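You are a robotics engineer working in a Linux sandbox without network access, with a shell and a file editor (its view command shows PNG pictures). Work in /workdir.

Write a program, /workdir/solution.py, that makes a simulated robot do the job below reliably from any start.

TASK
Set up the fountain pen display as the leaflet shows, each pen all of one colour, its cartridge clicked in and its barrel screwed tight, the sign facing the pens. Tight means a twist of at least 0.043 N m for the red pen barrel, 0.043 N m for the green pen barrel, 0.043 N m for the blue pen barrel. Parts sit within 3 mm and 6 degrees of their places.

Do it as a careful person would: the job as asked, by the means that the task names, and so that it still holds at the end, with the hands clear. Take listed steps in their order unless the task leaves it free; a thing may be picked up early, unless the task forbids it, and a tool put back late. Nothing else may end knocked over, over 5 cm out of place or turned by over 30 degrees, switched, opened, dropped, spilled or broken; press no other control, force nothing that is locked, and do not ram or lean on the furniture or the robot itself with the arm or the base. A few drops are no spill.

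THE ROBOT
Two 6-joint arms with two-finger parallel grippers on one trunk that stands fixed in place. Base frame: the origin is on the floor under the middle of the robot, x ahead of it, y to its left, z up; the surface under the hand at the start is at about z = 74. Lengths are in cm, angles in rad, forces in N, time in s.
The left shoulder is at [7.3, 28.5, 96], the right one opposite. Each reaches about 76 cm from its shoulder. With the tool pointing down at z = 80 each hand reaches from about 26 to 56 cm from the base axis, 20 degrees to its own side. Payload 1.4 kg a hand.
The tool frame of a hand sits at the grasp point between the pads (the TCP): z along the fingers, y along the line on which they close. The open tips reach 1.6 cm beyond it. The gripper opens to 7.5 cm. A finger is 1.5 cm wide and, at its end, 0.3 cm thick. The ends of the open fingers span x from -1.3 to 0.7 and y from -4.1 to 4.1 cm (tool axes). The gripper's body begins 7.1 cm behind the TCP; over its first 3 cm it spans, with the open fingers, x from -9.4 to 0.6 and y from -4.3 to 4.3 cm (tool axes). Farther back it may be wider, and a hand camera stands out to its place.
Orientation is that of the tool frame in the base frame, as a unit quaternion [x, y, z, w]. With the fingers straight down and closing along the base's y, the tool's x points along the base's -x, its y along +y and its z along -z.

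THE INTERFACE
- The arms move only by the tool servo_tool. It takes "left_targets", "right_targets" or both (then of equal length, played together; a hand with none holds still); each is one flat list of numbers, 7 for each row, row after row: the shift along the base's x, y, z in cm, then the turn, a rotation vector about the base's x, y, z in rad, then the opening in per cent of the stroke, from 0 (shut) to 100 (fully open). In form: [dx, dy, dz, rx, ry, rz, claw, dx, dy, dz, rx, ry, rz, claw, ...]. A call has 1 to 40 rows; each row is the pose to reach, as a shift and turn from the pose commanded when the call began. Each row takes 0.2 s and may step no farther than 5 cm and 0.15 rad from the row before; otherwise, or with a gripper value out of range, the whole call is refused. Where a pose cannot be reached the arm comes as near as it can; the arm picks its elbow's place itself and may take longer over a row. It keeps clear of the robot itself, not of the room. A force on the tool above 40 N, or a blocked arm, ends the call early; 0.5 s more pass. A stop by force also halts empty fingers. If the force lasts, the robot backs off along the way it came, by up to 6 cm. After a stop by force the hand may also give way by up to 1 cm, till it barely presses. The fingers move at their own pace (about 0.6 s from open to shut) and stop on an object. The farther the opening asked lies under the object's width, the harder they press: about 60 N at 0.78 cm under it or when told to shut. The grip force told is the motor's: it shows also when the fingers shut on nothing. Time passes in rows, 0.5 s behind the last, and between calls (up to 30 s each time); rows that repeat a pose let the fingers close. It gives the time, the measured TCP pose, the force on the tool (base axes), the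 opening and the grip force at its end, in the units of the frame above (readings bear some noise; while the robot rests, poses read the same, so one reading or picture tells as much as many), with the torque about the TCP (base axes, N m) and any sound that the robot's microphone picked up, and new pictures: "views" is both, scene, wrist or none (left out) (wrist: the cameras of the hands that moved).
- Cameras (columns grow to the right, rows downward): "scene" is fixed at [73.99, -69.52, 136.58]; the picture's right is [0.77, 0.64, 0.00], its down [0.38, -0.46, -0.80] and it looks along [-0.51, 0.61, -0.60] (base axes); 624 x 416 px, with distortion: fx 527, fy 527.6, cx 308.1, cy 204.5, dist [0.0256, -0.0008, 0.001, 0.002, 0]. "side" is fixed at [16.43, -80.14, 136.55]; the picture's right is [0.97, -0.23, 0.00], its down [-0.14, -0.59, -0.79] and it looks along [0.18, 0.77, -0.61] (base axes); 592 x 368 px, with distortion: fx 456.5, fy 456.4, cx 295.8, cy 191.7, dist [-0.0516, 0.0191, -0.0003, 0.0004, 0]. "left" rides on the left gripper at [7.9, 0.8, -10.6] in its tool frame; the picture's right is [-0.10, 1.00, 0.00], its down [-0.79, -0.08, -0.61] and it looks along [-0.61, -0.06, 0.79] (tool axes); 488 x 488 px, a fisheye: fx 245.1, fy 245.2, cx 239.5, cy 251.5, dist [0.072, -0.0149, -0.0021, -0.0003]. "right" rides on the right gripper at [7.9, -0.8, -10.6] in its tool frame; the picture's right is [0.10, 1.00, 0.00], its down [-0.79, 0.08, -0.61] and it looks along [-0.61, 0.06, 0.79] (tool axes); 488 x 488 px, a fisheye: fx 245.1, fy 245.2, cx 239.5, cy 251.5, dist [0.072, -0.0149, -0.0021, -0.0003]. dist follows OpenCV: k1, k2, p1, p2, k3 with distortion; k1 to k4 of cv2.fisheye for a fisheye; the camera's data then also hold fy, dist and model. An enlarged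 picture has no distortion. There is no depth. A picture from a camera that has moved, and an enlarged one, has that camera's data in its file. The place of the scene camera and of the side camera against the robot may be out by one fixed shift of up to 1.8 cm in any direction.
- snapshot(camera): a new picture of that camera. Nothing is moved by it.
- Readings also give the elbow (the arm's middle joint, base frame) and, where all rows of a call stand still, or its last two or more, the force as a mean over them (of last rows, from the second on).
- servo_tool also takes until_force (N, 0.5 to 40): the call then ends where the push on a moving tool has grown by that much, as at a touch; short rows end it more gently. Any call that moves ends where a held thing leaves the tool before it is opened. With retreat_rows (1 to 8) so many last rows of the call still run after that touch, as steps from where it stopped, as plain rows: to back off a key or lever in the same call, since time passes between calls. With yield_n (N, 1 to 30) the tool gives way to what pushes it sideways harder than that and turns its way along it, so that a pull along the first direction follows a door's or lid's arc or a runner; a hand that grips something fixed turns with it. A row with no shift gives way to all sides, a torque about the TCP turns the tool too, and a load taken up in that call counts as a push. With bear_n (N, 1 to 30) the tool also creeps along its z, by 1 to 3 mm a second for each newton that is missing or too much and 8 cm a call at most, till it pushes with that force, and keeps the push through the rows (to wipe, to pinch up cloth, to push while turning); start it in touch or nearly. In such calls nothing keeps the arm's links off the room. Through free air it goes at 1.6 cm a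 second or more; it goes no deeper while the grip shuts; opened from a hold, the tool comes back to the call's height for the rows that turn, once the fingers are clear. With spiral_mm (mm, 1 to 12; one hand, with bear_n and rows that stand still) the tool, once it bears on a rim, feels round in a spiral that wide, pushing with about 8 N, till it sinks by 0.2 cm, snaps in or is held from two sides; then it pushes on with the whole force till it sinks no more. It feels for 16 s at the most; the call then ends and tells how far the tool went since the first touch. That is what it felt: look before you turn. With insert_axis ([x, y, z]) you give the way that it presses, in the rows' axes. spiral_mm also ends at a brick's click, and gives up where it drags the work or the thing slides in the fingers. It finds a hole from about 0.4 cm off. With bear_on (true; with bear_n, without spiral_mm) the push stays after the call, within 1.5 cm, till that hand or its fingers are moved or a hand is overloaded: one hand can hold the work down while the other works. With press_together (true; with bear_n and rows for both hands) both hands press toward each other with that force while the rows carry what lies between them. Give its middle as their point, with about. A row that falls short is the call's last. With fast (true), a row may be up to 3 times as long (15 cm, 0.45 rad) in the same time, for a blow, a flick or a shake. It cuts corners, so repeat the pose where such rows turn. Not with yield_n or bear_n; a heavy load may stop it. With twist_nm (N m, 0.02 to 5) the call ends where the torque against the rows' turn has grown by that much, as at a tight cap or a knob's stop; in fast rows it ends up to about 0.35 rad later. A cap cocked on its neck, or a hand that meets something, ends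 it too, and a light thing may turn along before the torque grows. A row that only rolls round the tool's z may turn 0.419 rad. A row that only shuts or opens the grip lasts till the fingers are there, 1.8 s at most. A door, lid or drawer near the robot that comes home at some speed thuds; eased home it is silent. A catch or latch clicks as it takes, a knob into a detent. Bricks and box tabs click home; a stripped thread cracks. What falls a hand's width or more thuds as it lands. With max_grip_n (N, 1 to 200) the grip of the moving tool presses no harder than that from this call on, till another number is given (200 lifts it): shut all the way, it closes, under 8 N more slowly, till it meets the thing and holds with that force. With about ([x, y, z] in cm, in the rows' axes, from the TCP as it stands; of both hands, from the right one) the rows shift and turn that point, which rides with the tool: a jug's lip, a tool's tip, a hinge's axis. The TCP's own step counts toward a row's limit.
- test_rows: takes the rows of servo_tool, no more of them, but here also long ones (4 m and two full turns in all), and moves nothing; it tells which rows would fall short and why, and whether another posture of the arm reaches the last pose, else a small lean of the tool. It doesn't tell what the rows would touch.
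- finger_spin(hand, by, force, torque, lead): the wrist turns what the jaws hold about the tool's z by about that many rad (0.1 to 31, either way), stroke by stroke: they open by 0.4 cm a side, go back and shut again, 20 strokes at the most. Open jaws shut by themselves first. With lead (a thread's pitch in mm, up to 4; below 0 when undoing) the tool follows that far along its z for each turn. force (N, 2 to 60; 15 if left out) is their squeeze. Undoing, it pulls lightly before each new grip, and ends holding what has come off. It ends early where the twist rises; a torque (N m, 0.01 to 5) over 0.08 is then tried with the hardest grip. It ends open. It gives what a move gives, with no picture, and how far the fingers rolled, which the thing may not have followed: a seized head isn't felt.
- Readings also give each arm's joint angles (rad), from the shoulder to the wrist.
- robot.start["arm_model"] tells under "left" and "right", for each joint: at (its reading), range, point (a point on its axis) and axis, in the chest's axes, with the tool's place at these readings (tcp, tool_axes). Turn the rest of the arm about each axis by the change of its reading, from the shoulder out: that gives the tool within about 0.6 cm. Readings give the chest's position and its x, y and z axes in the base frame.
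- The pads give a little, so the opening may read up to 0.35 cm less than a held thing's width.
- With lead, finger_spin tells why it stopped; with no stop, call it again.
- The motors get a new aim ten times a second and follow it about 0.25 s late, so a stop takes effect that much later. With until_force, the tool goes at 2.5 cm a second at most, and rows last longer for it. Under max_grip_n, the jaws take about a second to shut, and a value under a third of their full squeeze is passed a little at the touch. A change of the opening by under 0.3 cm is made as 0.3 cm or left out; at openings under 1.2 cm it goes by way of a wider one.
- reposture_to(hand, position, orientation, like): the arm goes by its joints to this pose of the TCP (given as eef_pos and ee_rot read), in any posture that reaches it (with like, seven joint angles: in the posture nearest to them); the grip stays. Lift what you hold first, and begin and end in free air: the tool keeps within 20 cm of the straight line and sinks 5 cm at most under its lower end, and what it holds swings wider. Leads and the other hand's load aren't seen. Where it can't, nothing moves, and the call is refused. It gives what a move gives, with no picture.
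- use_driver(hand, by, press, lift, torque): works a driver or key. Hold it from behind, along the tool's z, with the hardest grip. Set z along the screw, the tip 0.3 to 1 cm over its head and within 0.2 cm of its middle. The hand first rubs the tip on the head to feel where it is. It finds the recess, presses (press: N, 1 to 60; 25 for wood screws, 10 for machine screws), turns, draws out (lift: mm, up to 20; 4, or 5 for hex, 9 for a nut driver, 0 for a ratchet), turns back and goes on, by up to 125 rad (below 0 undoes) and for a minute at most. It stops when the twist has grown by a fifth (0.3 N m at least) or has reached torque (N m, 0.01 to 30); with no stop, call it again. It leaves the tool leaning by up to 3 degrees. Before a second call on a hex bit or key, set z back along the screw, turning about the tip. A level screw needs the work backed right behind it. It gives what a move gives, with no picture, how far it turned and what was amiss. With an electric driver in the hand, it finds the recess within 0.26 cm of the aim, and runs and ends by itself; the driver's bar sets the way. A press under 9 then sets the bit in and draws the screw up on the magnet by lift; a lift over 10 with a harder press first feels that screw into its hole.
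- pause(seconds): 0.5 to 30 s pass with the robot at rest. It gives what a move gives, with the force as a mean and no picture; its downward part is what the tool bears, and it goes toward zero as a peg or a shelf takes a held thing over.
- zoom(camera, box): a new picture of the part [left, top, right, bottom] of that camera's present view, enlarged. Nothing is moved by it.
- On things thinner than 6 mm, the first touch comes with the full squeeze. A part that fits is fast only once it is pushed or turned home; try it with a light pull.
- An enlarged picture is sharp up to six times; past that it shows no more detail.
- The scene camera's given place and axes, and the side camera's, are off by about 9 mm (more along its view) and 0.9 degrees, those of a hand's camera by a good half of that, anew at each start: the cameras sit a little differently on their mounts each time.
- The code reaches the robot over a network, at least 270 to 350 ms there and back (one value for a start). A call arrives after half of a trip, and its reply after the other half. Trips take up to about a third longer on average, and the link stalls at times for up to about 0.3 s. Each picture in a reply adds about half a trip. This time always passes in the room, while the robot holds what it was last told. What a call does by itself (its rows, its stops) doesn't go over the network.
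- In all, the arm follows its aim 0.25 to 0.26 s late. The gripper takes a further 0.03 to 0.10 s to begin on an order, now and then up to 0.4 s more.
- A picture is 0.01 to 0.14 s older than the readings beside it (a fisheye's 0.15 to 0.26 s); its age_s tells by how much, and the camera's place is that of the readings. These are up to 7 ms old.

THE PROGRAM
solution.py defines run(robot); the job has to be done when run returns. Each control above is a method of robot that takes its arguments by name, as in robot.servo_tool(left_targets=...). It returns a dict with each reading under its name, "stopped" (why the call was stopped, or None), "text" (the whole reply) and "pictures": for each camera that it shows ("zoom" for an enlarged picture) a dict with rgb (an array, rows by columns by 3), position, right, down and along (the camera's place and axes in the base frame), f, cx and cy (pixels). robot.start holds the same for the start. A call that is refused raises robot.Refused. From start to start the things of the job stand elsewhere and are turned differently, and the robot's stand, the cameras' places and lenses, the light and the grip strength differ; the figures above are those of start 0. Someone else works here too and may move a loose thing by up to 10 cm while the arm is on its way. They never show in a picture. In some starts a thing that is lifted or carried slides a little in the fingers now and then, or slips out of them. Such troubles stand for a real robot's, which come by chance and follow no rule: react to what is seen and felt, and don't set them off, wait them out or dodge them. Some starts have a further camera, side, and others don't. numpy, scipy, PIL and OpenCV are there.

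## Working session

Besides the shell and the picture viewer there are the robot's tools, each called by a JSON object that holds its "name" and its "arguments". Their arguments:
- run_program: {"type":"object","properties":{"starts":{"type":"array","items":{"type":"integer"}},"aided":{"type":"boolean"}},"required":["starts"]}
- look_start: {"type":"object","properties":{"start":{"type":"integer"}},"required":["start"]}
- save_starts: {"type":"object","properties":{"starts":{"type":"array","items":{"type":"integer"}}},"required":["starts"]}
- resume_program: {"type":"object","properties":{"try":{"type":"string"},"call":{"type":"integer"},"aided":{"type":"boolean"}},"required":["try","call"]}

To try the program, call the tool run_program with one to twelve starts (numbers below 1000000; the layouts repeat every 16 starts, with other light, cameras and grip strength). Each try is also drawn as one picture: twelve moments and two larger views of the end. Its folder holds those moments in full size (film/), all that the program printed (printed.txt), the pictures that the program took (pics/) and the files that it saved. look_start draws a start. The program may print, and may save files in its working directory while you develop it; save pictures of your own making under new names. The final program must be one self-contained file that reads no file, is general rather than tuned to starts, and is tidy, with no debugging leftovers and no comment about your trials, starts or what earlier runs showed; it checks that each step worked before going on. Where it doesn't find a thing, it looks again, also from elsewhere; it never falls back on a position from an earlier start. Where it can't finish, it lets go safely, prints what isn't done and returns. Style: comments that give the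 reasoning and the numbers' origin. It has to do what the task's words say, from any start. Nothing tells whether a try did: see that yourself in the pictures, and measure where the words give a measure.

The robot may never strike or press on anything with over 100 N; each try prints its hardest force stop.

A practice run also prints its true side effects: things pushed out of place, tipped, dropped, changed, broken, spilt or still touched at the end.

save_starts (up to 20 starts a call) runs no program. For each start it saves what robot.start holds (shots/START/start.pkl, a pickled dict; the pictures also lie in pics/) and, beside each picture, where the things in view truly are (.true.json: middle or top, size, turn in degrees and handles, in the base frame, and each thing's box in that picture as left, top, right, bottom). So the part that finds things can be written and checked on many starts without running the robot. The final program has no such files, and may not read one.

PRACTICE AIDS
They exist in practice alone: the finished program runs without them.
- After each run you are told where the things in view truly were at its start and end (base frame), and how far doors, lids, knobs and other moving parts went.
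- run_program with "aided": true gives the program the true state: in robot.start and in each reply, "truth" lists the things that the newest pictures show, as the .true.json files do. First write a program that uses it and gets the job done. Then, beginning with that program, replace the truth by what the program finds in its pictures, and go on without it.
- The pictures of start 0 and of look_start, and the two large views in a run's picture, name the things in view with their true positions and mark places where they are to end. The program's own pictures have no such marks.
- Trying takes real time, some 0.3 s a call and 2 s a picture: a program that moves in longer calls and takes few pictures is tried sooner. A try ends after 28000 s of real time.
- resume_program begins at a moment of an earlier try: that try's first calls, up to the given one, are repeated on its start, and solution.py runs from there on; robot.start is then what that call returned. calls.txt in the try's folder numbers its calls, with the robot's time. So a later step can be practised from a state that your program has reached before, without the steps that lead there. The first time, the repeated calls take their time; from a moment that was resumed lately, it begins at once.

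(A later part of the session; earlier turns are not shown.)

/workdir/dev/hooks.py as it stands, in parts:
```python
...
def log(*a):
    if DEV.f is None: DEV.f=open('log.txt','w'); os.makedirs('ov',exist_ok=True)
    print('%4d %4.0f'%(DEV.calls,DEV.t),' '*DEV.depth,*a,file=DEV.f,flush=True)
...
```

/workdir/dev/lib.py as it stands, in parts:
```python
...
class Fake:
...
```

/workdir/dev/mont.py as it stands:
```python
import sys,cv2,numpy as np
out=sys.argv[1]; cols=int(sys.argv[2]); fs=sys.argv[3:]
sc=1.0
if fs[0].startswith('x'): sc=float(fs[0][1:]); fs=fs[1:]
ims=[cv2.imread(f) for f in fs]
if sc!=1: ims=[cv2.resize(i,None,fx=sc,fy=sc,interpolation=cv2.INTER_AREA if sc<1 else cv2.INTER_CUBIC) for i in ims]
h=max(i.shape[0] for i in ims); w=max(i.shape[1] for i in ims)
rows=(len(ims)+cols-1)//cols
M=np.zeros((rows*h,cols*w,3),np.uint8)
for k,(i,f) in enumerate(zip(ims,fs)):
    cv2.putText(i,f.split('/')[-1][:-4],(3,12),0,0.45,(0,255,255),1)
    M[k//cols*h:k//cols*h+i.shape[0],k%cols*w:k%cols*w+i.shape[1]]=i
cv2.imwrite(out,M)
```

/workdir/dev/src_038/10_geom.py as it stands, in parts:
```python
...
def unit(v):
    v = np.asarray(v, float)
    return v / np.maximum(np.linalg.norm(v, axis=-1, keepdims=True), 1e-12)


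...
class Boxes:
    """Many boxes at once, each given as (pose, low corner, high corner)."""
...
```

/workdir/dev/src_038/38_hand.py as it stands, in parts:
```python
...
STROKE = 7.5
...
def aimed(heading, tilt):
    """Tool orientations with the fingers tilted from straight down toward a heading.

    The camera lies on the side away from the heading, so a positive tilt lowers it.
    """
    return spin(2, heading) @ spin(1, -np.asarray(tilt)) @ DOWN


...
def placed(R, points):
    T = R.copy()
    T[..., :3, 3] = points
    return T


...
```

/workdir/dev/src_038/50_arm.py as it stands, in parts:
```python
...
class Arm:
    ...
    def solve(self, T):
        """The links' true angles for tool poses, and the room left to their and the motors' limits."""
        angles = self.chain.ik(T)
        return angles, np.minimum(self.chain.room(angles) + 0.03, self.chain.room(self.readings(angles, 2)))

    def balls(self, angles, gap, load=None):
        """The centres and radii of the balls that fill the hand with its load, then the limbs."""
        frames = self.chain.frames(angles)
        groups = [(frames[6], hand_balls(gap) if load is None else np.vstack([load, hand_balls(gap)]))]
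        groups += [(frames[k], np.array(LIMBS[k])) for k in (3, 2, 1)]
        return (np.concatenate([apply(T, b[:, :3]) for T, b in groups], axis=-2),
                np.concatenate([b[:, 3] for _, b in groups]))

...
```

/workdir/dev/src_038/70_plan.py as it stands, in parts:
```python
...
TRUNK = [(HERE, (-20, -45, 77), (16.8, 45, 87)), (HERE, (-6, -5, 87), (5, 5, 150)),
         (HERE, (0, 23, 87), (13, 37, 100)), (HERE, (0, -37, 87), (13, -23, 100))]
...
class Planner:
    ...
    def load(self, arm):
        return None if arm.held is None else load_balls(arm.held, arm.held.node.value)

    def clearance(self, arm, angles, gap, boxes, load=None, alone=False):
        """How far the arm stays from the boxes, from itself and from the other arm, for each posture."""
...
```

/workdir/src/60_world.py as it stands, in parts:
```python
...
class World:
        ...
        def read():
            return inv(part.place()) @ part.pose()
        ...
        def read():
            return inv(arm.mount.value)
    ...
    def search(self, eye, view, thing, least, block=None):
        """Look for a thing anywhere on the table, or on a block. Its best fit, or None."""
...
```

```bash
cd /workdir && ls runs/040_start207/pics | head -12; python dev/mont.py dev/a.png 2 x1 $(ls runs/040_start207/pics/*_scene.png | head -2) $(ls runs/040_start207/pics/*_side.png | head -2); sed -n 75,175p runs/040_start207/log.txt | sed 's/  */ /g' | cut -c1-150
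```

```text
000_left.json
000_left.png
000_right.json
000_right.png
000_scene.json
000_scene.png
000_side.json
000_side.png
004_scene.json
004_scene.png
005_zoom.json
005_zoom.png
 45 72 > go_and_see right [ 51.29 -28.77 74.99]
 46 78 right 12 rows at [ 47.6 -23.8 93.5] miss mm [-1.4 -0.8 -1.1] q [ -3 -5 10 -7 -9 -14]
 47 78 > recognise right <sol.View object at 0x7ff0bb13a3f0> barrel holder
 47 78 right sees barrel holder 0.88/192 su 1.4 d [-2.2 1.3 2.3] r [ 0.1 -0.2 -0.1]
 47 78 right sees stand 1.00/18 su 0.5 d [-0.7 0. 0.8] r [ 0. -0. -0.1]
 48 78 right sees barrel holder 0.91/208 su 1.7 d [0.2 0. 0.3] r [-0.1 0.1 0. ]
 48 78 > go_and_see right [ 51.21 -28.74 74.99]
 49 80 right 2 rows at [ 46.8 -22.6 94.3] miss mm [-0.3 -0.1 -7.1] q [ 0 10 13 -15 -2 0]
 50 80 > recognise right <sol.View object at 0x7ff0bb18bf70> barrel holder
 50 80 right sees barrel holder 0.86/201 su 1.5 d [1.3 0.9 0.4] r [ 0.2 0.1 -0. ]
 50 80 right sees stand 1.00/23 su 0.6 d [0.1 0.1 0.2] r [-0. 0. -0.]
 51 80 right sees barrel holder 0.93/208 su 2.4 d [0.2 0.1 0.3] r [-0. 0. 0.]
 51 80 > go_and_see right [41.34 -8.21 76.01]
 52 90 right 27 rows at [41. -8.7 94.1] miss mm [ 0.7 -1. 3.5] q [ 1 -6 -7 5 10 9]
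 53 90 > recognise right <sol.View object at 0x7ff0bb18ba70> stand
 53 90 right sees stand 1.00/298 su 1.3 d [0. 0.1 0.9] r [-0.1 0.1 0.3]
 53 90 right sees nib holder 0.98/191 su 1.7 d [ 0.2 -0.9 0. ] r [ 0. -0.2 -0. ]
 54 90 right sees nib holder 0.99/184 su 0.6 d [0.1 0. 0. ] r [ 0. -0. 0.]
 54 90 right sees stand 1.00/318 su 1.3 d [ 0.1 0.1 -0. ] r [-0. 0. -0.]
 54 90 > find [bottle,red nib unit,green nib unit,blue nib unit]
 55 98 right 19 rows at [ 23.2 -50. 99.1] miss mm [ 2.1 -0.4 1.2] q [ 5 8 -14 7 -1 -2]
 57 98 search scene bottle none
 58 98 scene sees bottle 0.67/108 su 0.4 d [0. 1.6 1.3] r [ 0.1 -0. -0. ]
 59 98 > go_and_see left [58. 24. 74.]
 60 112 left 19 rows at [48.2 12.9 91.3] miss mm [-0.4 -1.7 1.1] q [ -2 5 -14 12 6 -5]
 62 112 left sees red nib unit 0.99/91 su 0.6 d [1.6 0. 0.1] r [ 0.7 -0.5 0.6]
 63 112 left sees green nib unit 0.84/129 su 0.9 d [-0. -0. -0.1] r [-0.3 -0.4 0. ]
 64 112 left sees blue nib unit 1.00/77 su 0.7 d [-0.6 -0.1 0.3] r [-0.4 0. 1.3]
 64 112 = stand [41.26 -8.18 78.01] yaw 173.2 lean 0.0 None
 64 112 = nib holder [49.3 21.06 77.8 ] yaw -87.1 lean 0.1 None
 64 112 = barrel holder [ 51.22 -28.66 75.99] yaw -103.8 lean 0.1 None
 64 112 = leaflet [70.14 30.24 74. ] yaw -92.8 lean 0.0 None
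 64 112 = sign [52.8 21.24 76.8 ] yaw -87.1 lean 3.0 nib holder
 64 112 = bottle [ 53. -42.92 74. ] yaw 38.5 lean 0.0 None
 64 112 = red nib unit [38.02 33.01 74.74] yaw -63.6 lean 89.8 None
 64 112 = green nib unit [40.76 6.45 74.76] yaw -225.9 lean 89.5 None
 64 112 = blue nib unit [34.3 32.91 74.73] yaw -50.4 lean 90.0 None
 64 112 = red cartridge [ 47.07 -32.99 76.9 ] yaw -103.8 lean 0.1 barrel holder
 64 112 = green cartridge [ 49.55 -22.89 76.89] yaw -103.8 lean 0.1 barrel holder
 64 112 = blue cartridge [ 48.31 -27.94 76.89] yaw -103.8 lean 0.1 barrel holder
 64 112 = red barrel [ 54.14 -29.37 80.19] yaw -103.8 lean 0.1 barrel holder
 64 112 = green barrel [ 55.38 -24.32 80.18] yaw -103.8 lean 0.1 barrel holder
 64 112 = blue barrel [ 52.9 -34.42 80.19] yaw -103.8 lean 0.1 barrel holder
 64 112 = left offsets [ 2.5 0.21 0.15 2.46 -0.47 -1.79] sd [1.55 0.36 0.69 0.7 0.19 0.19] foot [ -0.46 0.06 -0.45 1.59 -16.68 6.29] cap 0.130 sd 0.18
 64 112 = right offsets [-1.15 -1.04 1.08 0.6 1.3 0.67] sd [1.74 0.8 1.03 0.95 0.44 0.28] foot [-0.67 0.61 -0.16 4.41 -1.31 7.99] cap 0.130 sd 0.17
 64 112 CHECKPOINT 0 64
 64 112 > persist red nib unit
 64 112 > install red nib unit
 64 112 > fetch red nib unit
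 64 112 > pick left red nib unit grip(tilt -90 w 1.26 span 1.68 c 0.4) 3.18
 64 112 > reach_for left red nib unit grip(tilt -90 w 1.26 span 1.68 c 0.4) 3.18
 65 129 left 19 rows at [38.2 33.2 81.2] miss mm [-0.3 0.9 -0.2] q [ 0 5 -7 8 -4 4]
 66 129 left roll 0.1
 66 129 left sees red nib unit 0.88/91 su 1.7 d [-1. 3.7 1.6] r [-0.4 0. 0.5]
 66 129 > close_in left [0. 0. 1.6] 0.25
 67 132 left 8 rows at [38.6 33. 78. ] miss mm [ 1.6 -0.3 1.9] q [-1 -8 2 -4 1 1]
 68 132 left roll 0.1
 68 132 left sees red nib unit 0.89/133 su 1.1 d [ 0.2 -0.2 0.5] r [-0.1 -0.2 0.3]
 69 135 left 7 rows at [38.1 33. 75.7] miss mm [-3.6 -0.3 4.1] q [ 1 -16 9 13 2 2]
 69 135 > shut_on left red nib unit grip(tilt -90 w 1.26 span 1.68 c 0.4)
 70 137 left grip (0, 45) -> gap 1.18 force 42.7
 71 140 left 10 rows at [37.7 33.2 79.8] miss mm [-3.9 -0. -4. ] q [ 2 6 12 -7 2 0]
 72 140 left sees nib holder 0.83/28 su 1.1 d [ 0.5 -1.5 0.2] r [-0.2 0. 0. ]
 72 140 left roll 28.6
 72 140 left sees red nib unit 0.94/85 su 1.9 d [0.4 1.9 1.5] r [ 0.1 -0.1 -0. ]
 72 140 > hand_over left red nib unit {(<sol.Grip object at 0x7ff0bd6cc590>, 2): np.float64(1.0710319826741947), (<sol.Grip object at 0x7ff0bd6cc590>,
 73 146 left 14 rows at [37.9 10.1 87.7] miss mm [-1.2 1. -2.7] q [-1 3 6 -1 -7 -7]
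 74 146 left sees nib holder 0.98/55 su 0.8 d [ 0.9 -0.2 0.6] r [-0.1 0. 0.1]
 74 146 left sees red nib unit 0.78/93 su 0.4 d [-0. -0. 0.2] r [ 0. 0. -0.]
 77 158 right 31 rows at [35.1 1.9 88.8] miss mm [-0.7 -1. -0.7] q [ 2 -7 5 8 7 1]
 78 158 left sees nib holder 0.99/55 su 0.8 d [-0. 0.1 0.3] r [0. 0. 0.]
 78 158 left sees red nib unit 0.81/93 su 0.3 d [ 0. -0.1 0.2] r [-0.1 0. -0. ]
 79 158 right roll -27.2
 79 158 right sees red nib unit 0.89/107 su 1.0 d [-2.5 -2. -0.9] r [ 0.6 0.2 -0. ]
 79 158 > close_in right [-0.4 -1.54 0.11] 0.15
 80 163 right 12 rows at [35.9 5.6 87.8] miss mm [-0.3 -1.8 -1.3] q [-3 -5 6 8 -1 -1]
 81 163 right roll -0.9
 81 163 right sees red nib unit 0.94/109 su 1.6 d [-1.2 1.4 0.7] r [ 0. 0.2 -0. ]
 82 164 !! servo_tool None right hand out of reach, approached as far as the arm can: row 2 (row 2: joint 4 at its end (1 is at the shoulder); short b
 82 164 STOCK right
 82 164 TROUBLE the right arm has no room
 82 164 > recover red nib unit 1
 82 164 > free_hands red nib unit
 82 164 > back_off right
 85 170 right 13 rows at [34.7 -0.1 91.9] miss mm [ 1.7 -1.7 6.1] q [-14 -12 -1 -6 -21 11]
 85 170 > back_off left
 88 174 left 10 rows at [37.8 10. 92.6] miss mm [-1.7 0.2 -4.5] q [-1 4 13 -8 0 -3]
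 88 174 > track stand
 89 174 scene MISSES stand 0.22/238
 91 174 scene sees stand 0.88/267 su 4.2 d [-0. -8. -6.5] r [-0.6 0.4 0. ]
 91 174 > track nib holder
 92 174 scene MISSES nib holder 0.34/212
 94 174 search scene nib holder none
 95 174 search scene nib holder none
 96 174 side sees nib holder 0.97/207 su 0.8 d [ 0.1 -0.3 -0.4] r [-0.1 0. -0. ]
 96 174 > track barrel holder
 97 174 scene MISSES barrel holder 0.35/198
 99 174 search scene barrel holder none
 100 174 scene sees barrel holder 0.89/213 su 2.6 d [ 0.3 -2.1 -0.6] r [-0.2 -0.2 0. ]
 101 174 left sees nib holder 0.99/69 su 0.7 d [0.5 0. 0.1] r [-0. 0. 0.]
 101 174 left sees red nib unit 0.80/93 su 0.2 d [ 0. -0. 0.1] r [-0. -0. 0.]
```

View /workdir/dev/a.png

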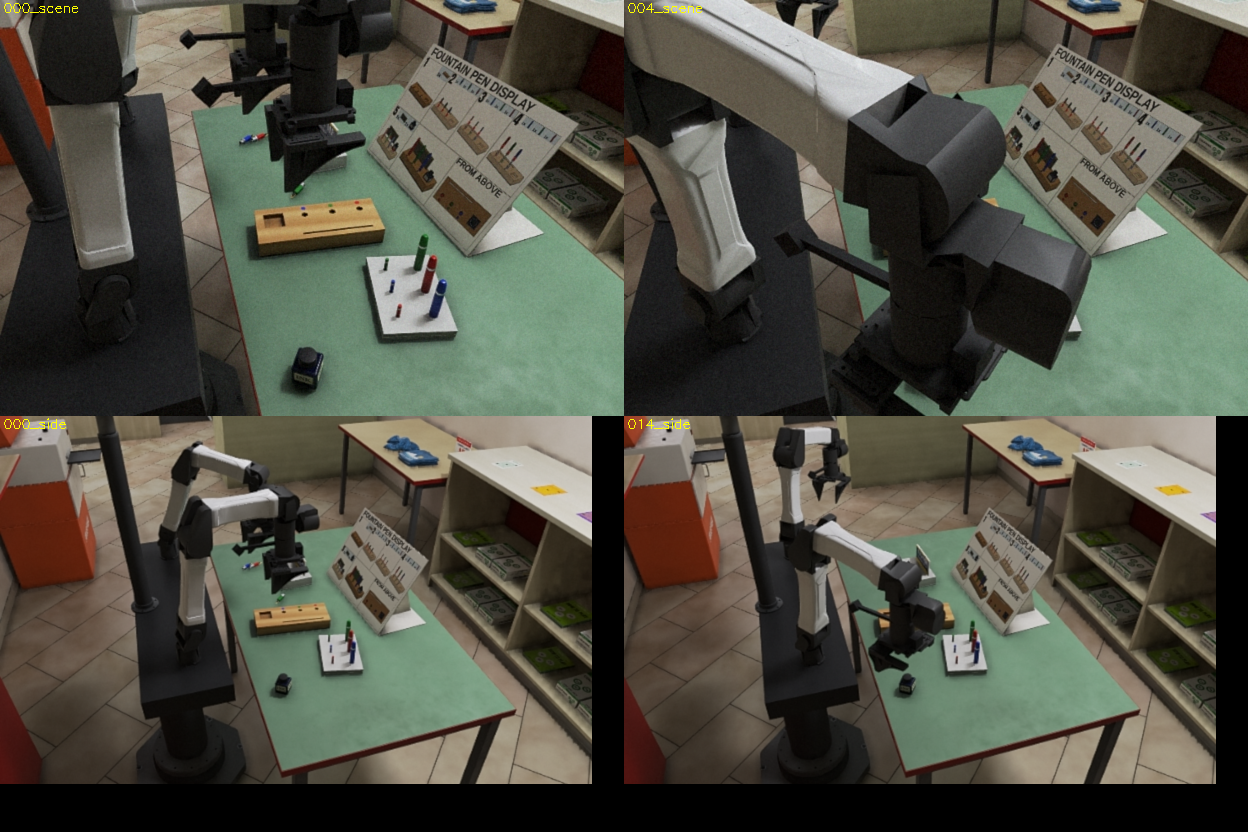

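```bash
cd /workdir && cat src/10_geom.py | sed -n 1,150p | grep -n "^def \|^class \|^[A-Z]" ; sed -n 1,60p src/38_hand.py; ls shots | wc -l; cat build.sh; ls dev
```

```text
14:EX, EY, EZ = np.eye(3)
15:DEG = math.pi / 180
18:def unit(v):
23:def norm(v):
27:def wrap(angle, period=2 * math.pi):
31:def rot(v):
35:def rotvec(R):
43:def pose(R=None, p=(0, 0, 0)):
51:def shift(x=0.0, y=0.0, z=0.0):
55:def spin(axis, angle):
66:def upright(x, y, z, yaw):
70:def about(point, T):
78:def apply(T, points):
83:def yaw_of(T):
87:def lean_of(T):
92:def swing(a, b):
98:def nudge(T, step):
103:def gap_between(A, B):
109:def box_corners(low, high):
113:def variances(*sigmas):
117:def carried(T, spread):
125:class Boxes:


# ----------------------------------------------------------------------------------------------
# The hand's shape, in the tool frame.
# ----------------------------------------------------------------------------------------------

STROKE = 7.5
DOWN = pose(np.diag([-1.0, 1, -1]))
FRONT, BACK, TIP = 0.62, -0.5, 1.6  # a finger's end: its x (the camera is at the front) and its z
PAD = np.array([0, 0, TIP - 0.5])   # where small things are held
FINGER_Z = [-5.5, -4.6, -3.3, -1.0, TIP]
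FINGER_BACK = [-9.5, -9.5, -5.6, -2.9, BACK]
FINGER_THICK = [2.45, 2.25, 1.72, 0.77, 0.29]


def finger_balls():
    """Balls (x, y, z, radius) that fill the +y finger of a shut hand."""
    balls, z = [], TIP - 0.15
    while z > -5.5:
        r = np.interp(z, FINGER_Z, FINGER_THICK) / 2
        back, front = np.interp(z, FINGER_Z, FINGER_BACK) + r, FRONT - r
        balls += [(x, r, z, r) for x in np.linspace(back, front, min(6, 2 + int((front - back) / (2.2 * r))))]
        z -= 1.9 * r
    return np.array(balls)


def fill(low, high, size):
    """Balls that cover a box, about `size` apart."""
    span = np.subtract(high, low)
    count = np.ceil(span / size).astype(int)
    cell = span / count
    return np.array([np.r_[low + cell * (np.array(k) + 0.5), 0.42 * norm(cell)] for k in np.ndindex(*count)])


FINGER = finger_balls()
# Rails, motor, camera and its stick. The radii include 0.4 cm for the doubt in the hand's lean.
BODY = np.vstack([fill((-9.5, -4.4, -9.0), (FRONT, 4.4, -5.5), 3.5), [(-4.4, 0, z, 3.2) for z in (-11, -14, -17)],
                  [(8.9, 0, -11.8, 2.3)], [(x, 0, -11.9, 1.0) for x in (-0.5, 1.5, 3.5, 5.5)]]) + (0, 0, 0, 0.4)
# Balls on the joint frames of the upper arm, the forearm and the wrist with its side motor.
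LIMBS = {1: [(0, 0, z, 4.6) for z in (6, 13, 20, 26.4)],
         2: [(-0.24 * z, 0, z, 4.2) for z in (5, 10, 15, 20, 24.5)],
         3: [(-4.0, 0, 3.5, 3.8), (-4.5, 0, 7.4, 3.8)]}


def hand_balls(gap):
    finger = FINGER + (0, gap / 2, 0, 0)
    return np.vstack([finger, finger * (1, -1, 1, 1), BODY])


def hand_hulls(gap):
    """Convex pieces of the hand, as corner lists: what it hides in a picture."""
    rings = [[(x, gap / 2 + y, z) for x in (np.interp(z, FINGER_Z, FINGER_BACK), FRONT)
              for y in (0, np.interp(z, FINGER_Z, FINGER_THICK))] for z in (-5.5, -4.6, -3.3, -2.1, -1, -0.1, 0.8, TIP)]
    fingers = [np.array(a + b) * (1, side, 1) for a, b in zip(rings, rings[1:]) for side in (-1, 1)]
    return fingers + [box_corners((-9.5, -4.4, -9), (FRONT, 4.4, -5.5)), box_corners((-7.3, -3, -20), (-1.5, 3, -9))]


def finger_edges(gap):
    """The fingers' outline as the hand's own camera sees it: they are darker than all else."""
    parts = []
16
#!/bin/bash
# ./build.sh            -> final program;  ./build.sh dev/m1.py -> with hooks and that main
cd /workdir; cat src/*.py > solution.py
[ -n "$1" ] && cat dev/hooks.py $1 >> solution.py
python -c "import ast;ast.parse(open('solution.py').read())" && wc -l solution.py
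F
L
V
a.png
an1.py
an10.pkl
an10.py
an11.py
an12.pkl
an12.py
an13.pkl
an13.py
an14.pkl
an14.py
an15.py
an16.py
an17.py
an18.py
an2.py
an21.py
an22.py
an23.py
an3.py
an4.py
an40.py
an5.py
an6.py
an7.py
an8.py
an9.py
b.png
b1.py
b2.py
b3.py
b4.py
b5.py
b6.py
base.py
bottle.pkl
cal.pkl
cmp.py
cp.py
crop.py
draw.py
e1.py
e2.py
e3.py
e4.py
e40.py
e41.py
e5.py
e6.py
ed.py
edge.py
feas.py
hooks.py
kin.py
kin0.py
lay.py
lib.py
m1.py
m2.py
m3.py
m4.py
m_left0.png
m_left1.png
m_right0.png
m_right1.png
m_scene0.png
m_scene1.png
m_side0.png
m_side1.png
mont.py
names.py
o1.txt
o2.txt
ov.py
pecks.py
rect.py
sh1.py
sh2.py
src_031
src_032
src_038
st0.py
t1.py
t2.py
t20.py
t3.py
t4.py
t5.py
t6.py
t7.py
t8.py
t9.py
truth.py
xarm.py
zat.py
```

```bash
cd /workdir && sed -n 60,80p src/38_hand.py; sed -n 125,150p src/10_geom.py; cat dev/lib.py dev/base.py | head -60; ls shots; ls shots/$(ls shots | head -1)
```

```text
    parts = []
    for side in (-1, 1):
        def at(x, y, z):
            return np.array([x, side * (gap / 2 + y), z])
        outer = [at(FRONT, 0.28, 1.44), at(FRONT, 0.72, -1.0), at(FRONT, 1.9, -3.98)]
        inner = [at(0.5, 0, 1.62), at(-0.45, 0, 1.62), at(-2.64, 0, -1.24)]
        parts += [line_edge(a, b, side * EY, LIGHTER, 0.2) for a, b in zip(outer, outer[1:])]
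        parts += [line_edge(a, b, -side * EY, LIGHTER, 0.25) for a, b in zip(inner, inner[1:])]
        parts.append(line_edge(at(FRONT, 0.08, TIP), at(FRONT, 0.25, TIP), EZ, LIGHTER, 0.05))
    return np.vstack(parts)


def aimed(heading, tilt):
    """Tool orientations with the fingers tilted from straight down toward a heading.

    The camera lies on the side away from the heading, so a positive tilt lowers it.
    """
    return spin(2, heading) @ spin(1, -np.asarray(tilt)) @ DOWN


def grid(*values):
class Boxes:
    """Many boxes at once, each given as (pose, low corner, high corner)."""

    def __init__(self, boxes):
        self.into = inv(np.array([T @ shift(*np.add(low, high) / 2) for T, low, high in boxes]))
        self.half = np.array([np.subtract(high, low) / 2 for _, low, high in boxes])

    def distance(self, points):
        """From each point to the nearest box; negative inside one."""
        flat = points.reshape(-1, 3).astype(np.float32)
        best = np.full(len(flat), np.inf, np.float32)
        for into, half in zip(self.into.astype(np.float32), self.half.astype(np.float32)):
            x, y, z = np.abs(into[:3, :3] @ flat.T + into[:3, 3:]) - half[:, None]
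            outside = np.sqrt(np.maximum(x, 0) ** 2 + np.maximum(y, 0) ** 2 + np.maximum(z, 0) ** 2)
            best = np.minimum(best, np.where(outside > 0, outside, np.maximum(np.maximum(x, y), z)))
        return best.reshape(points.shape[:-1])

    def hide(self, points, eye, margin):
        """Which points cannot be seen from the eye for a box in the way."""
        a = apply(self.into, points)
        way = apply(self.into, eye[None]) - a
        way[np.abs(way) < 1e-9] = 1e-9
        size = (self.half + margin)[:, None]
        near, far = (-size - a) / way, (size - a) / way
        enter, leave = np.minimum(near, far).max(axis=2), np.maximum(near, far).min(axis=2)
        return ((enter < leave) & (leave > 0) & (enter < 1)).any(axis=0)
import glob,json,pickle,sys,os,time
for f in sorted(glob.glob('/workdir/src/[0-8]*.py')): exec(compile(open(f).read(),f,'exec'))
np.set_printoptions(precision=2,suppress=True,linewidth=170)
exec(open('/workdir/dev/draw.py').read())
def loadpic(f):
    p={k:(np.array(v) if isinstance(v,list) else v) for k,v in json.load(open(f[:-4]+'.json')).items()}
    p['rgb']=cv2.imread(f)[...,::-1].copy(); return p
def truth(s):
    T={}
    for f in glob.glob(f'/workdir/shots/{s%16}/pics/*.true.json'):
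        for t in json.load(open(f))['things']: T[t['name']]=t
    return T
class Fake:
    def __init__(s,n): s.start=pickle.load(open(f'/workdir/shots/{n}/start.pkl','rb'))
import numpy as np, pickle, time
from scipy.spatial.transform import Rotation as Rot
np.set_printoptions(precision=2,suppress=True,linewidth=170)
def rot(v): return Rot.from_rotvec(v).as_matrix()
def rv(R): return Rot.from_matrix(R).as_rotvec()
DOWN=np.diag([-1.,1,-1])
def ori(az=0,tilt=0,roll=0):
    az,tilt,roll=np.radians([az,tilt,roll])
    return rot([0,0,az])@rot([0,-tilt,0])@DOWN@rot([0,0,roll])
LOG=[]
class A:
    def __init__(s,robot,side):
        s.r=robot; s.side=side; s.take(robot.start); s.cp=s.p.copy(); s.cR=s.R.copy(); s.open=100
    def take(s,r):
        s.last=r
        s.p=np.array(r[s.side+'_eef_pos']); s.R=Rot.from_quat(r[s.side+'_ee_rot']).as_matrix()
        s.q=np.array(r[s.side+'_joint angles'])[[0,1,3,4,5,6]]; s.f=np.array(r[s.side+'_wrist_force']); s.gap=r[s.side+'_finger_gap']
    def step(s,d,w=(0,0,0),opening=None,hold=0,v=3.,wv=0.12,**kw):
        if opening is not None: s.open=opening
        d=np.array(d,float); w=np.array(w,float)
        n=int(max(1,np.ceil(np.linalg.norm(d)/v),np.ceil(np.linalg.norm(w)/wv)))
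        rows=[np.r_[d*min(1,k/n),w*min(1,k/n),s.open] for k in range(1,n+1+hold)]
        r=s.r.servo_tool(**{s.side+'_targets':[float(x) for x in np.ravel(rows)]},**kw)
        s.cp=s.cp+d; s.cR=rot(w)@s.cR; s.take(r)
        LOG.append(dict(side=s.side,cp=s.cp,cR=s.cR,r={k:v for k,v in r.items() if k!='pictures'}))
        return r
    def cmd(s,p,R,**kw): return s.step(np.array(p)-s.cp,rv(R@s.cR.T),**kw)
    def show(s,t=''):
        print(t,s.side,'p',s.p,'err',s.p-s.cp,'rot',np.degrees(rv(s.R@s.cR.T)),'F',s.f,'gap',s.gap,s.last.get('stopped') or '')
def proj(pic,X):
    X=np.atleast_2d(X)-pic['position']; c=np.c_[X@pic['right'],X@pic['down'],X@pic['along']]
    if pic.get('model')=='fisheye':
        r=np.hypot(c[:,0],c[:,1]); t=np.arctan2(r,c[:,2]); k=pic['dist']
        td=t*(1+k[0]*t**2+k[1]*t**4+k[2]*t**6+k[3]*t**8); u=c[:,:2]*(td/np.maximum(r,1e-9))[:,None]
    else:
        u=c[:,:2]/c[:,2:]
        if 'dist' in pic:
            k=pic['dist']; r2=(u**2).sum(1); x,y=u.T
            u=np.c_[x*(1+k[0]*r2+k[1]*r2**2)+2*k[2]*x*y+k[3]*(r2+2*x*x), y*(1+k[0]*r2+k[1]*r2**2)+k[2]*(r2+2*y*y)+2*k[3]*x*y]
    return u*[pic['f'],pic.get('fy',pic['f'])]+[pic['cx'],pic['cy']]
def zoom(robot,cam,box):
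    r=robot.zoom(camera=cam,box=[int(b) for b in box]); p=r['pictures']['zoom']

    return p
0
1
10
11
12
13
14
15
2
3
4
5
6
7
8
9
pics
start.pkl
```

```bash
cd /workdir && cat > dev/an41.py <<'E'
exec(open('/workdir/dev/lib.py').read())
cams={}
for r in sorted(glob.glob('runs/0*_start*')):
    s=int(r.split('start')[1]); out=[]
    for n in ('scene','side'):
        f=sorted(glob.glob(r+'/pics/000_%s.json'%n))
        if f: out.append(np.array(json.load(open(f[0]))['position']))
    if out: cams[s]=out
print(len(cams),'starts; one camera only:',[s for s in cams if len(cams[s])==1])
w=World(Fake(0)); pl=Planner(w)
print(w.arms[0].chain.low,w.arms[0].chain.high)
def hidden(arm,angles,eye,pts):
    c,r=arm.balls(angles,STROKE)
    ray=unit(pts-eye); d=c-eye
    along=ray@d.T
    return (((d*d).sum(1)-along**2<(r+0.5)**2)&(along>0)).any(1)
pts=np.array([(x,y,76) for x in range(36,65,4) for y in range(-36,37,6)],float)
core=np.array([(x,y,79) for x in range(36,65,4) for y in range(-12,13,4)],float)
cands={}
for name,(a,r,z,t) in dict(now=(0.94,26.6,99,0),out=(1.3,26.6,99,0),out2=(1.57,26.6,99,0),mid=(0.6,26.6,99,0),inn=(0.3,24,99,0),in0=(0,22,99,0),tuck=(0.6,19,97,0),tuck3=(0.3,19,97,0),tuck0=(0.0,19,97,0),tuck9=(0.94,19,97,0),tuck13=(1.3,19,97,0)).items():
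    cands[name]=[]
    for arm in w.arms:
        s=np.sign(arm.chain.base[1,3]); b=arm.chain.base[:3,3]
        q,room=arm.solve(placed(aimed(a*s,0),(b[0]+r*math.cos(a),b[1]+s*r*math.sin(a),z)))
        cands[name].append(q)
    print(name,q,room,pl.clearance(arm,q[None],STROKE,Boxes(TRUNK),None,True))
for s,es in cams.items():
    row=[]
    for k,arm in enumerate(w.arms):
        h={n:[0.5*hidden(arm,c[k],e,pts).mean()+0.5*hidden(arm,c[k],e,core).mean() for e in es] for n,c in cands.items()}
        if sum(h['now'])>0.25: print(s,arm.name,[e.round() for e in es],' '.join('%s %s'%(n,'/'.join('%d'%(100*x) for x in v)) for n,v in h.items()))
E
python dev/an41.py
```

```text
98 starts; one camera only: []
[-3.02 -1.54  0.03 -1.54 -1.54 -2.06] [2.58 2.06 3.05 1.54 1.54 2.06]
now [-0.94  0.14  1.63  1.37 -0.    0.  ] 0.16955055323829837 [5.86]
out [-1.3   0.14  1.63  1.37 -0.    0.  ] 0.16955055323829837 [5.86]
out2 [-1.57  0.14  1.63  1.37 -0.    0.  ] 0.16955055323829815 [5.86]
mid [-0.6   0.14  1.63  1.37 -0.    0.  ] 0.16955055323829882 [5.86]
inn [-0.3   0.04  1.74  1.36 -0.    0.  ] 0.17935974861554937 [6.]
in0 [ 0.   -0.03  1.82  1.36 -0.    0.  ] 0.17991649240388674 [5.34]
tuck [-0.6  -0.14  2.    1.29 -0.    0.  ] 0.24883996894523053 [3.67]
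tuck3 [-0.3  -0.14  2.    1.29 -0.    0.  ] 0.24883996894522986 [3.67]
tuck0 [ 0.   -0.14  2.    1.29 -0.    0.  ] 0.24883996894523053 [3.67]
tuck9 [-0.94 -0.14  2.    1.29 -0.    0.  ] 0.24883996894522986 [3.67]
tuck13 [-1.3  -0.14  2.    1.29 -0.    0.  ] 0.24883996894522986 [3.67]
0 right [array([ 74., -70., 137.]), array([ 16., -80., 137.])] now 0/94 out 0/0 out2 0/0 mid 0/79 inn 0/72 in0 0/49 tuck 0/63 tuck3 0/54 tuck0 0/40 tuck9 0/34 tuck13 0/0
16 right [array([111., -73., 159.]), array([ -24., -175.,  208.])] now 0/58 out 0/19 out2 0/0 mid 0/65 inn 0/56 in0 0/37 tuck 0/49 tuck3 0/50 tuck0 0/38 tuck9 0/36 tuck13 0/6
32 left [array([104.,   3., 150.]), array([-62.,  83., 202.])] now 0/36 out 0/32 out2 0/26 mid 0/39 inn 0/50 in0 0/52 tuck 0/55 tuck3 0/55 tuck0 0/55 tuck9 0/52 tuck13 0/47
6 right [array([ 79., -73., 137.]), array([   8., -105.,  155.])] now 0/70 out 0/0 out2 0/0 mid 0/74 inn 0/61 in0 0/44 tuck 0/54 tuck3 0/50 tuck0 0/37 tuck9 0/30 tuck13 0/0
5 left [array([ 68., -76., 143.]), array([  3.,  93., 158.])] now 0/81 out 0/8 out2 0/0 mid 0/80 inn 0/67 in0 0/57 tuck 0/74 tuck3 0/66 tuck0 0/54 tuck9 0/43 tuck13 0/0
27 right [array([ 98.,  40., 154.]), array([ -16., -119.,  203.])] now 0/30 out 0/2 out2 0/0 mid 0/63 inn 0/71 in0 0/62 tuck 0/44 tuck3 0/58 tuck0 0/52 tuck9 0/17 tuck13 0/0
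35 left [array([ 79.,  60., 137.]), array([ 20.,  64., 137.])] now 0/50 out 0/0 out2 0/0 mid 0/96 inn 0/78 in0 0/63 tuck 0/71 tuck3 0/77 tuck0 0/54 tuck9 0/3 tuck13 0/0
38 left [array([   9., -129.,  200.]), array([-56.,  77., 200.])] now 0/30 out 0/26 out2 0/21 mid 0/38 inn 0/48 in0 0/53 tuck 0/51 tuck3 0/52 tuck0 0/54 tuck9 0/45 tuck13 0/40
47 left [array([ 73.,  52., 150.]), array([  7.,  74., 111.])] now 0/56 out 0/94 out2 0/52 mid 0/14 inn 0/8 in0 0/1 tuck 0/49 tuck3 0/22 tuck0 0/8 tuck9 0/71 tuck13 0/65
103 left [array([ 22.,  68., 135.]), array([ 23., -58., 162.])] now 74/0 out 0/0 out2 0/0 mid 92/0 inn 77/0 in0 57/0 tuck 65/0 tuck3 65/0 tuck0 46/0 tuck9 3/0 tuck13 0/0
105 right [array([ 52.,  48., 160.]), array([ -35., -101.,  201.])] now 0/46 out 0/25 out2 0/9 mid 0/61 inn 0/67 in0 0/65 tuck 0/57 tuck3 0/66 tuck0 0/69 tuck9 0/38 tuck13 0/20
96 left [array([ 88., -79., 174.]), array([-66., 127., 228.])] now 0/55 out 0/37 out2 0/24 mid 0/62 inn 0/64 in0 0/64 tuck 0/61 tuck3 0/65 tuck0 0/63 tuck9 0/54 tuck13 0/37
98 left [array([  5.,  70., 155.]), array([ 61., -77., 145.])] now 33/0 out 0/0 out2 0/0 mid 79/0 inn 85/0 in0 72/0 tuck 65/0 tuck3 80/0 tuck0 74/0 tuck9 19/0 tuck13 0/0
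112 right [array([ 88., -49., 146.]), array([ 12., -80., 135.])] now 0/88 out 0/29 out2 0/0 mid 0/74 inn 0/69 in0 0/51 tuck 0/72 tuck3 0/61 tuck0 0/48 tuck9 0/63 tuck13 0/0
113 right [array([ 92.,  56., 144.]), array([  11., -106.,  163.])] now 0/41 out 0/0 out2 0/0 mid 0/78 inn 0/66 in0 0/42 tuck 0/41 tuck3 0/46 tuck0 0/34 tuck9 0/10 tuck13 0/0
119 right [array([107., -86., 168.]), array([ -39., -154.,  222.])] now 0/59 out 0/21 out2 0/0 mid 0/72 inn 0/64 in0 0/57 tuck 0/61 tuck3 0/64 tuck0 0/56 tuck9 0/41 tuck13 0/15
127 right [array([102.,  33., 139.]), array([   4., -134.,  179.])] now 0/41 out 0/0 out2 0/0 mid 0/70 inn 0/59 in0 0/40 tuck 0/39 tuck3 0/41 tuck0 0/29 tuck9 0/15 tuck13 0/0
146 left [array([  7.,  72., 154.]), array([ 55., -57., 168.])] now 39/0 out 0/0 out2 0/0 mid 86/0 inn 80/0 in0 68/0 tuck 69/0 tuck3 81/0 tuck0 68/0 tuck9 23/0 tuck13 0/0
157 left [array([ 93.,  49., 139.]), array([-41.,  97., 196.])] now 0/55 out 0/38 out2 0/23 mid 0/64 inn 0/65 in0 0/67 tuck 0/67 tuck3 0/68 tuck0 0/69 tuck9 0/56 tuck13 0/34
167 right [array([ 92., -58., 151.]), array([ -24., -153.,  232.])] now 0/27 out 0/1 out2 0/0 mid 0/56 inn 0/63 in0 0/53 tuck 0/36 tuck3 0/48 tuck0 0/46 tuck9 0/14 tuck13 0/0
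169 right [array([  15., -109.,  152.]), array([112.,   8., 137.])] now 46/0 out 0/0 out2 0/0 mid 70/0 inn 54/0 in0 30/0 tuck 33/0 tuck3 34/0 tuck0 25/0 tuck9 9/0 tuck13 0/0
175 right [array([ 95.,  29., 150.]), array([ -39., -105.,  189.])] now 0/71 out 0/56 out2 0/33 mid 0/67 inn 0/66 in0 0/64 tuck 0/74 tuck3 0/70 tuck0 0/67 tuck9 0/74 tuck13 0/48
192 right [array([ 65., -73., 140.]), array([ -27., -176.,  206.])] now 0/60 out 0/24 out2 0/0 mid 0/67 inn 0/56 in0 0/35 tuck 0/52 tuck3 0/52 tuck0 0/39 tuck9 0/39 tuck13 0/9
197 right [array([101.,  13., 156.]), array([-27., -66., 179.])] now 0/32 out 0/18 out2 0/11 mid 0/41 inn 0/53 in0 0/60 tuck 0/46 tuck3 0/53 tuck0 0/56 tuck9 0/34 tuck13 0/25
203 left [array([101.,  39., 142.]), array([ 18.,  65., 135.])] now 0/97 out 0/0 out2 0/0 mid 0/86 inn 0/76 in0 0/66 tuck 0/89 tuck3 0/78 tuck0 0/54 tuck9 0/31 tuck13 0/0
207 right [array([ 21., -74., 138.]), array([   4., -135.,  179.])] now 63/42 out 0/0 out2 0/0 mid 90/69 inn 73/57 in0 51/37 tuck 56/37 tuck3 57/41 tuck0 38/29 tuck9 4/15 tuck13 0/0
```

```bash
cd /workdir && sed -n '/^class Grip/,/^class Tube/p' src/40_things.py
```

```text
(no output)
```

```bash
cd /workdir && python - <<'E'
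import glob,re
for f in sorted(glob.glob('runs/038_*/log.txt')+glob.glob('runs/040_*/log.txt')):
    if '207' in f: continue
    cur=None; out=[]
    for l in open(f):
        m=re.search(r'> shut_on (\w+) (\w+) nib unit grip\(tilt (\S+) w (\S+)',l)
        if m: out.append(' |%s %s t%s w%s'%(m[1][0].upper(),m[2][0],m[3],m[4])); cur=1
        m=re.search(r'(\w+) grip \(0, \d+\) -> gap (\S+)',l)
        if m and cur==1: out.append('g'+m[2]); cur=2
        m=re.search(r' (\w+) roll (\S+)',l)
        if m and cur and abs(float(m[2]))>7: out.append('%s%d'%(m[1][0],float(m[2])))
        if 'TROUBLE' in l and cur: out.append('T')
        if 'CHECKPOINT' in l: cur=None
    print(f[5:17],' '.join(out))
E
```

```text
038_start160  |L b t-90 w1.26 g1.18  |R b t10 w1.11 g1.00  |R g t125 w1.26 g1.16 l-28  |L g t30 w1.11 g0.96  |L r t-90 w1.26 g1.16  |R r t20 w1.11 g1.00
038_start161  |L r t-65 w1.26 g1.17 l-29  |L r t-90 w1.26 g1.38  |R r t38 w1.11 g1.40  |L g t102 w1.26 g1.27 l-18  |R g t30 w1.11 g0.97  |L b t-65 w1.26 g1.19 r19  |R b t45 w1.11 g1.44 T  |R b t38 w1.11 g1.00 s-7
038_start162  |L r t-65 w1.26 g1.19  |R r t52 w1.11 g0.97 s7  |L b t90 w1.11 g0.99  |L b t102 w1.26 g1.35 r-16  |R b t59 w1.11 g1.40 s17  |L g t102 w1.26 g1.21 r7  |R g t52 w1.11 g0.95
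038_start163  |L g t102 w1.26 g1.31  |R g t20 w1.11 g1.40  |L r t-78 w1.26 g1.35 l11  |R r t20 w1.11 g0.97 s8  |L b t-102 w1.26 g1.16  |R b t-0 w1.11 g1.43 T  |R b t-0 w1.11 g0.97
038_start166  |L g t102 w1.26 g1.16  |R g t30 w1.11 g0.97 T  |L r t-90 w1.26 g1.18  |R r t30 w1.11 g0.96  |L b t-78 w1.26 g1.35  |R b t30 w1.11 g0.96
038_start167  |L r t102 w1.26 g1.16  |R r t59 w1.11 g0.97  |R g t-90 w1.26 g1.18  |L g t38 w1.11 g0.96  |L b t90 w1.11 g1.01  |L b t-90 w1.26 g1.33  |R b t30 w1.11 g0.97
038_start169  |L b t-102 w1.26 g1.17  |R b t20 w1.11 g0.97  |L g t125 w1.26 g1.43  |R g t38 w1.11 g0.97 s-8  |R r t-65 w1.26 g1.17  |L r t45 w1.11 g0.97
038_start172  |R r t-65 w1.26 g1.15 r29  |R r t-90 w1.26 g1.34  |L r t-0 w1.11 g0.99 s-8 s13 s-7  |L b t-102 w1.26 g1.20 l-9  |R b t10 w1.11 g0.99 s-8 s12  |L g t-78 w0.70 g0.67 l-16  |L g t-90 w1.26 g1.36  |R g t30 w1.11 g0.99
038_start174  |L g t-55 w1.26 g1.16 r8  |R g t52 w1.11 g0.97  |L r t-78 w1.26 g1.19 T  |L r t102 w1.26 g1.27  |R r t20 w1.11 g1.43 T l11  |L r t102 w1.26 g1.32 r-7  |R r t30 w1.11 g1.00  |L b t-115 w1.26 g1.19 l23 l7  |R b t10 w1.11 g1.40
038_start175  |L r t-90 w1.26 g1.36 l-17  |R r t20 w1.11 g0.99  |L g t-90 w1.26 g1.16  |R g t20 w1.11 g0.99  |L b t-90 w1.26 g1.36  |R b t20 w1.11 g1.01
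038_start182  |L g t102 w1.26 g1.19  |R g t30 w1.11 g0.97 s7 s-10  |L r t-90 w1.26 g1.17  |R r t30 w1.11 g1.39  |L b t-78 w1.26 g1.32  |R b t30 w1.11 g0.97
038_start188  |R r t-65 w1.26 g1.14 l24 T  |L r t45 w1.11 g0.96  |L b t102 w1.26 g1.33  |R b t20 w1.11 g0.97  |L g t-90 w1.26 g1.17  |R g t20 w1.11 g0.97
040_start192  |L b t-90 w1.26 g1.17  |R b t20 w1.11 g0.97  |R g t125 w1.26 g1.27  |L g t30 w1.11 g0.99  |L r t-90 w1.26 g1.17  |R r t-0 w1.11 g0.97
040_start193  |L r t-65 w1.26 g1.18 l-29 r-30 T l-29 l-28 l29 r-30 T  |L r t-90 w1.26 g1.36  |R r t38 w1.11 g0.97 s-7  |L g t102 w1.26 g1.17  |R g t30 w1.11 g0.97  |L b t-65 w1.26 g1.40 l-19  |L b t-90 w1.26 g1.34  |R b t20 w1.11 g1.40
040_start195  |R g t-90 w1.26 g1.17 r14  |L g t10 w1.11 g0.99 T  |L r t78 w1.11 g1.02  |L r t102 w1.26 g1.36  |R r t20 w1.11 g0.99 s7  |L b t-102 w1.26 g1.17  |R b t-0 w1.11 g1.41
040_start196  |L b t-65 w1.26 g1.34  |R b t52 w1.11 g0.99 s8  |L g t102 w1.26 g1.38  |R g t30 w1.11 g0.96  |L r t-78 w1.26 g1.15  |R r t30 w1.11 g0.96
040_start197  |L g t-90 w1.26 g1.18  |R g t30 w1.11 g0.97  |L b t-90 w1.26 g1.18  |R b t20 w1.11 g0.99  |L r t115 w1.26 g1.20 r-15 r-7 r-14  |R r t38 w1.11 g1.41 s-16
040_start199  |L r t102 w1.26 g1.16  |R r t59 w1.11 g0.97  |R g t-90 w1.26 g1.17  |L g t38 w1.11 g0.99  |L b t90 w1.11 g1.02 s26  |L b t-90 w1.26 g1.31 l10  |R b t38 w1.11 g1.41
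040_start200  |L g t102 w1.26 g1.18  |R g t38 w1.11 g0.97  |L b t102 w1.26 g1.20  |R b t30 w1.11 g0.97  |L r t-102 w1.26 g1.20 l-8  |R r t45 w1.11 g0.97 s7 s-7 s7
040_start202  |L r t-78 w1.26 g1.24 l28 r-27  |R r t30 w1.11 g0.97  |L g t-90 w1.26 g1.16  |R g t38 w1.11 g0.99 T  |L b t-78 w1.26 g1.21 r-12 T  |R b t52 w1.11 g0.99
040_start203  |L r t-55 w1.26 g1.15 r8  |R r t52 w1.11 g0.96  |L g t-90 w1.26 g1.15 l23  |R g t10 w1.11 g0.99  |L b t-90 w1.26 g1.15  |R b t20 w1.11 g0.99
040_start205  |L b t90 w1.11 g1.01  |L b t-90 w1.26 g1.32  |R b t38 w1.11 g0.96 s-8  |L g t-65 w1.26 g1.18 r7  |R g t45 w1.11 g0.96 s-7  |L r t90 w1.11 g1.01 l7  |L r t-90 w1.26 g1.32  |R r t30 w1.11 g0.98
040_start206  |L g t-55 w1.26 g1.18 l-19 r22 r7  |R g t52 w1.11 g0.98  |L r t-78 w1.26 g1.18  |R r t20 w1.11 g0.98  |L b t-115 w1.26 g1.20 l11  |R b t20 w1.11 g0.97 T
```

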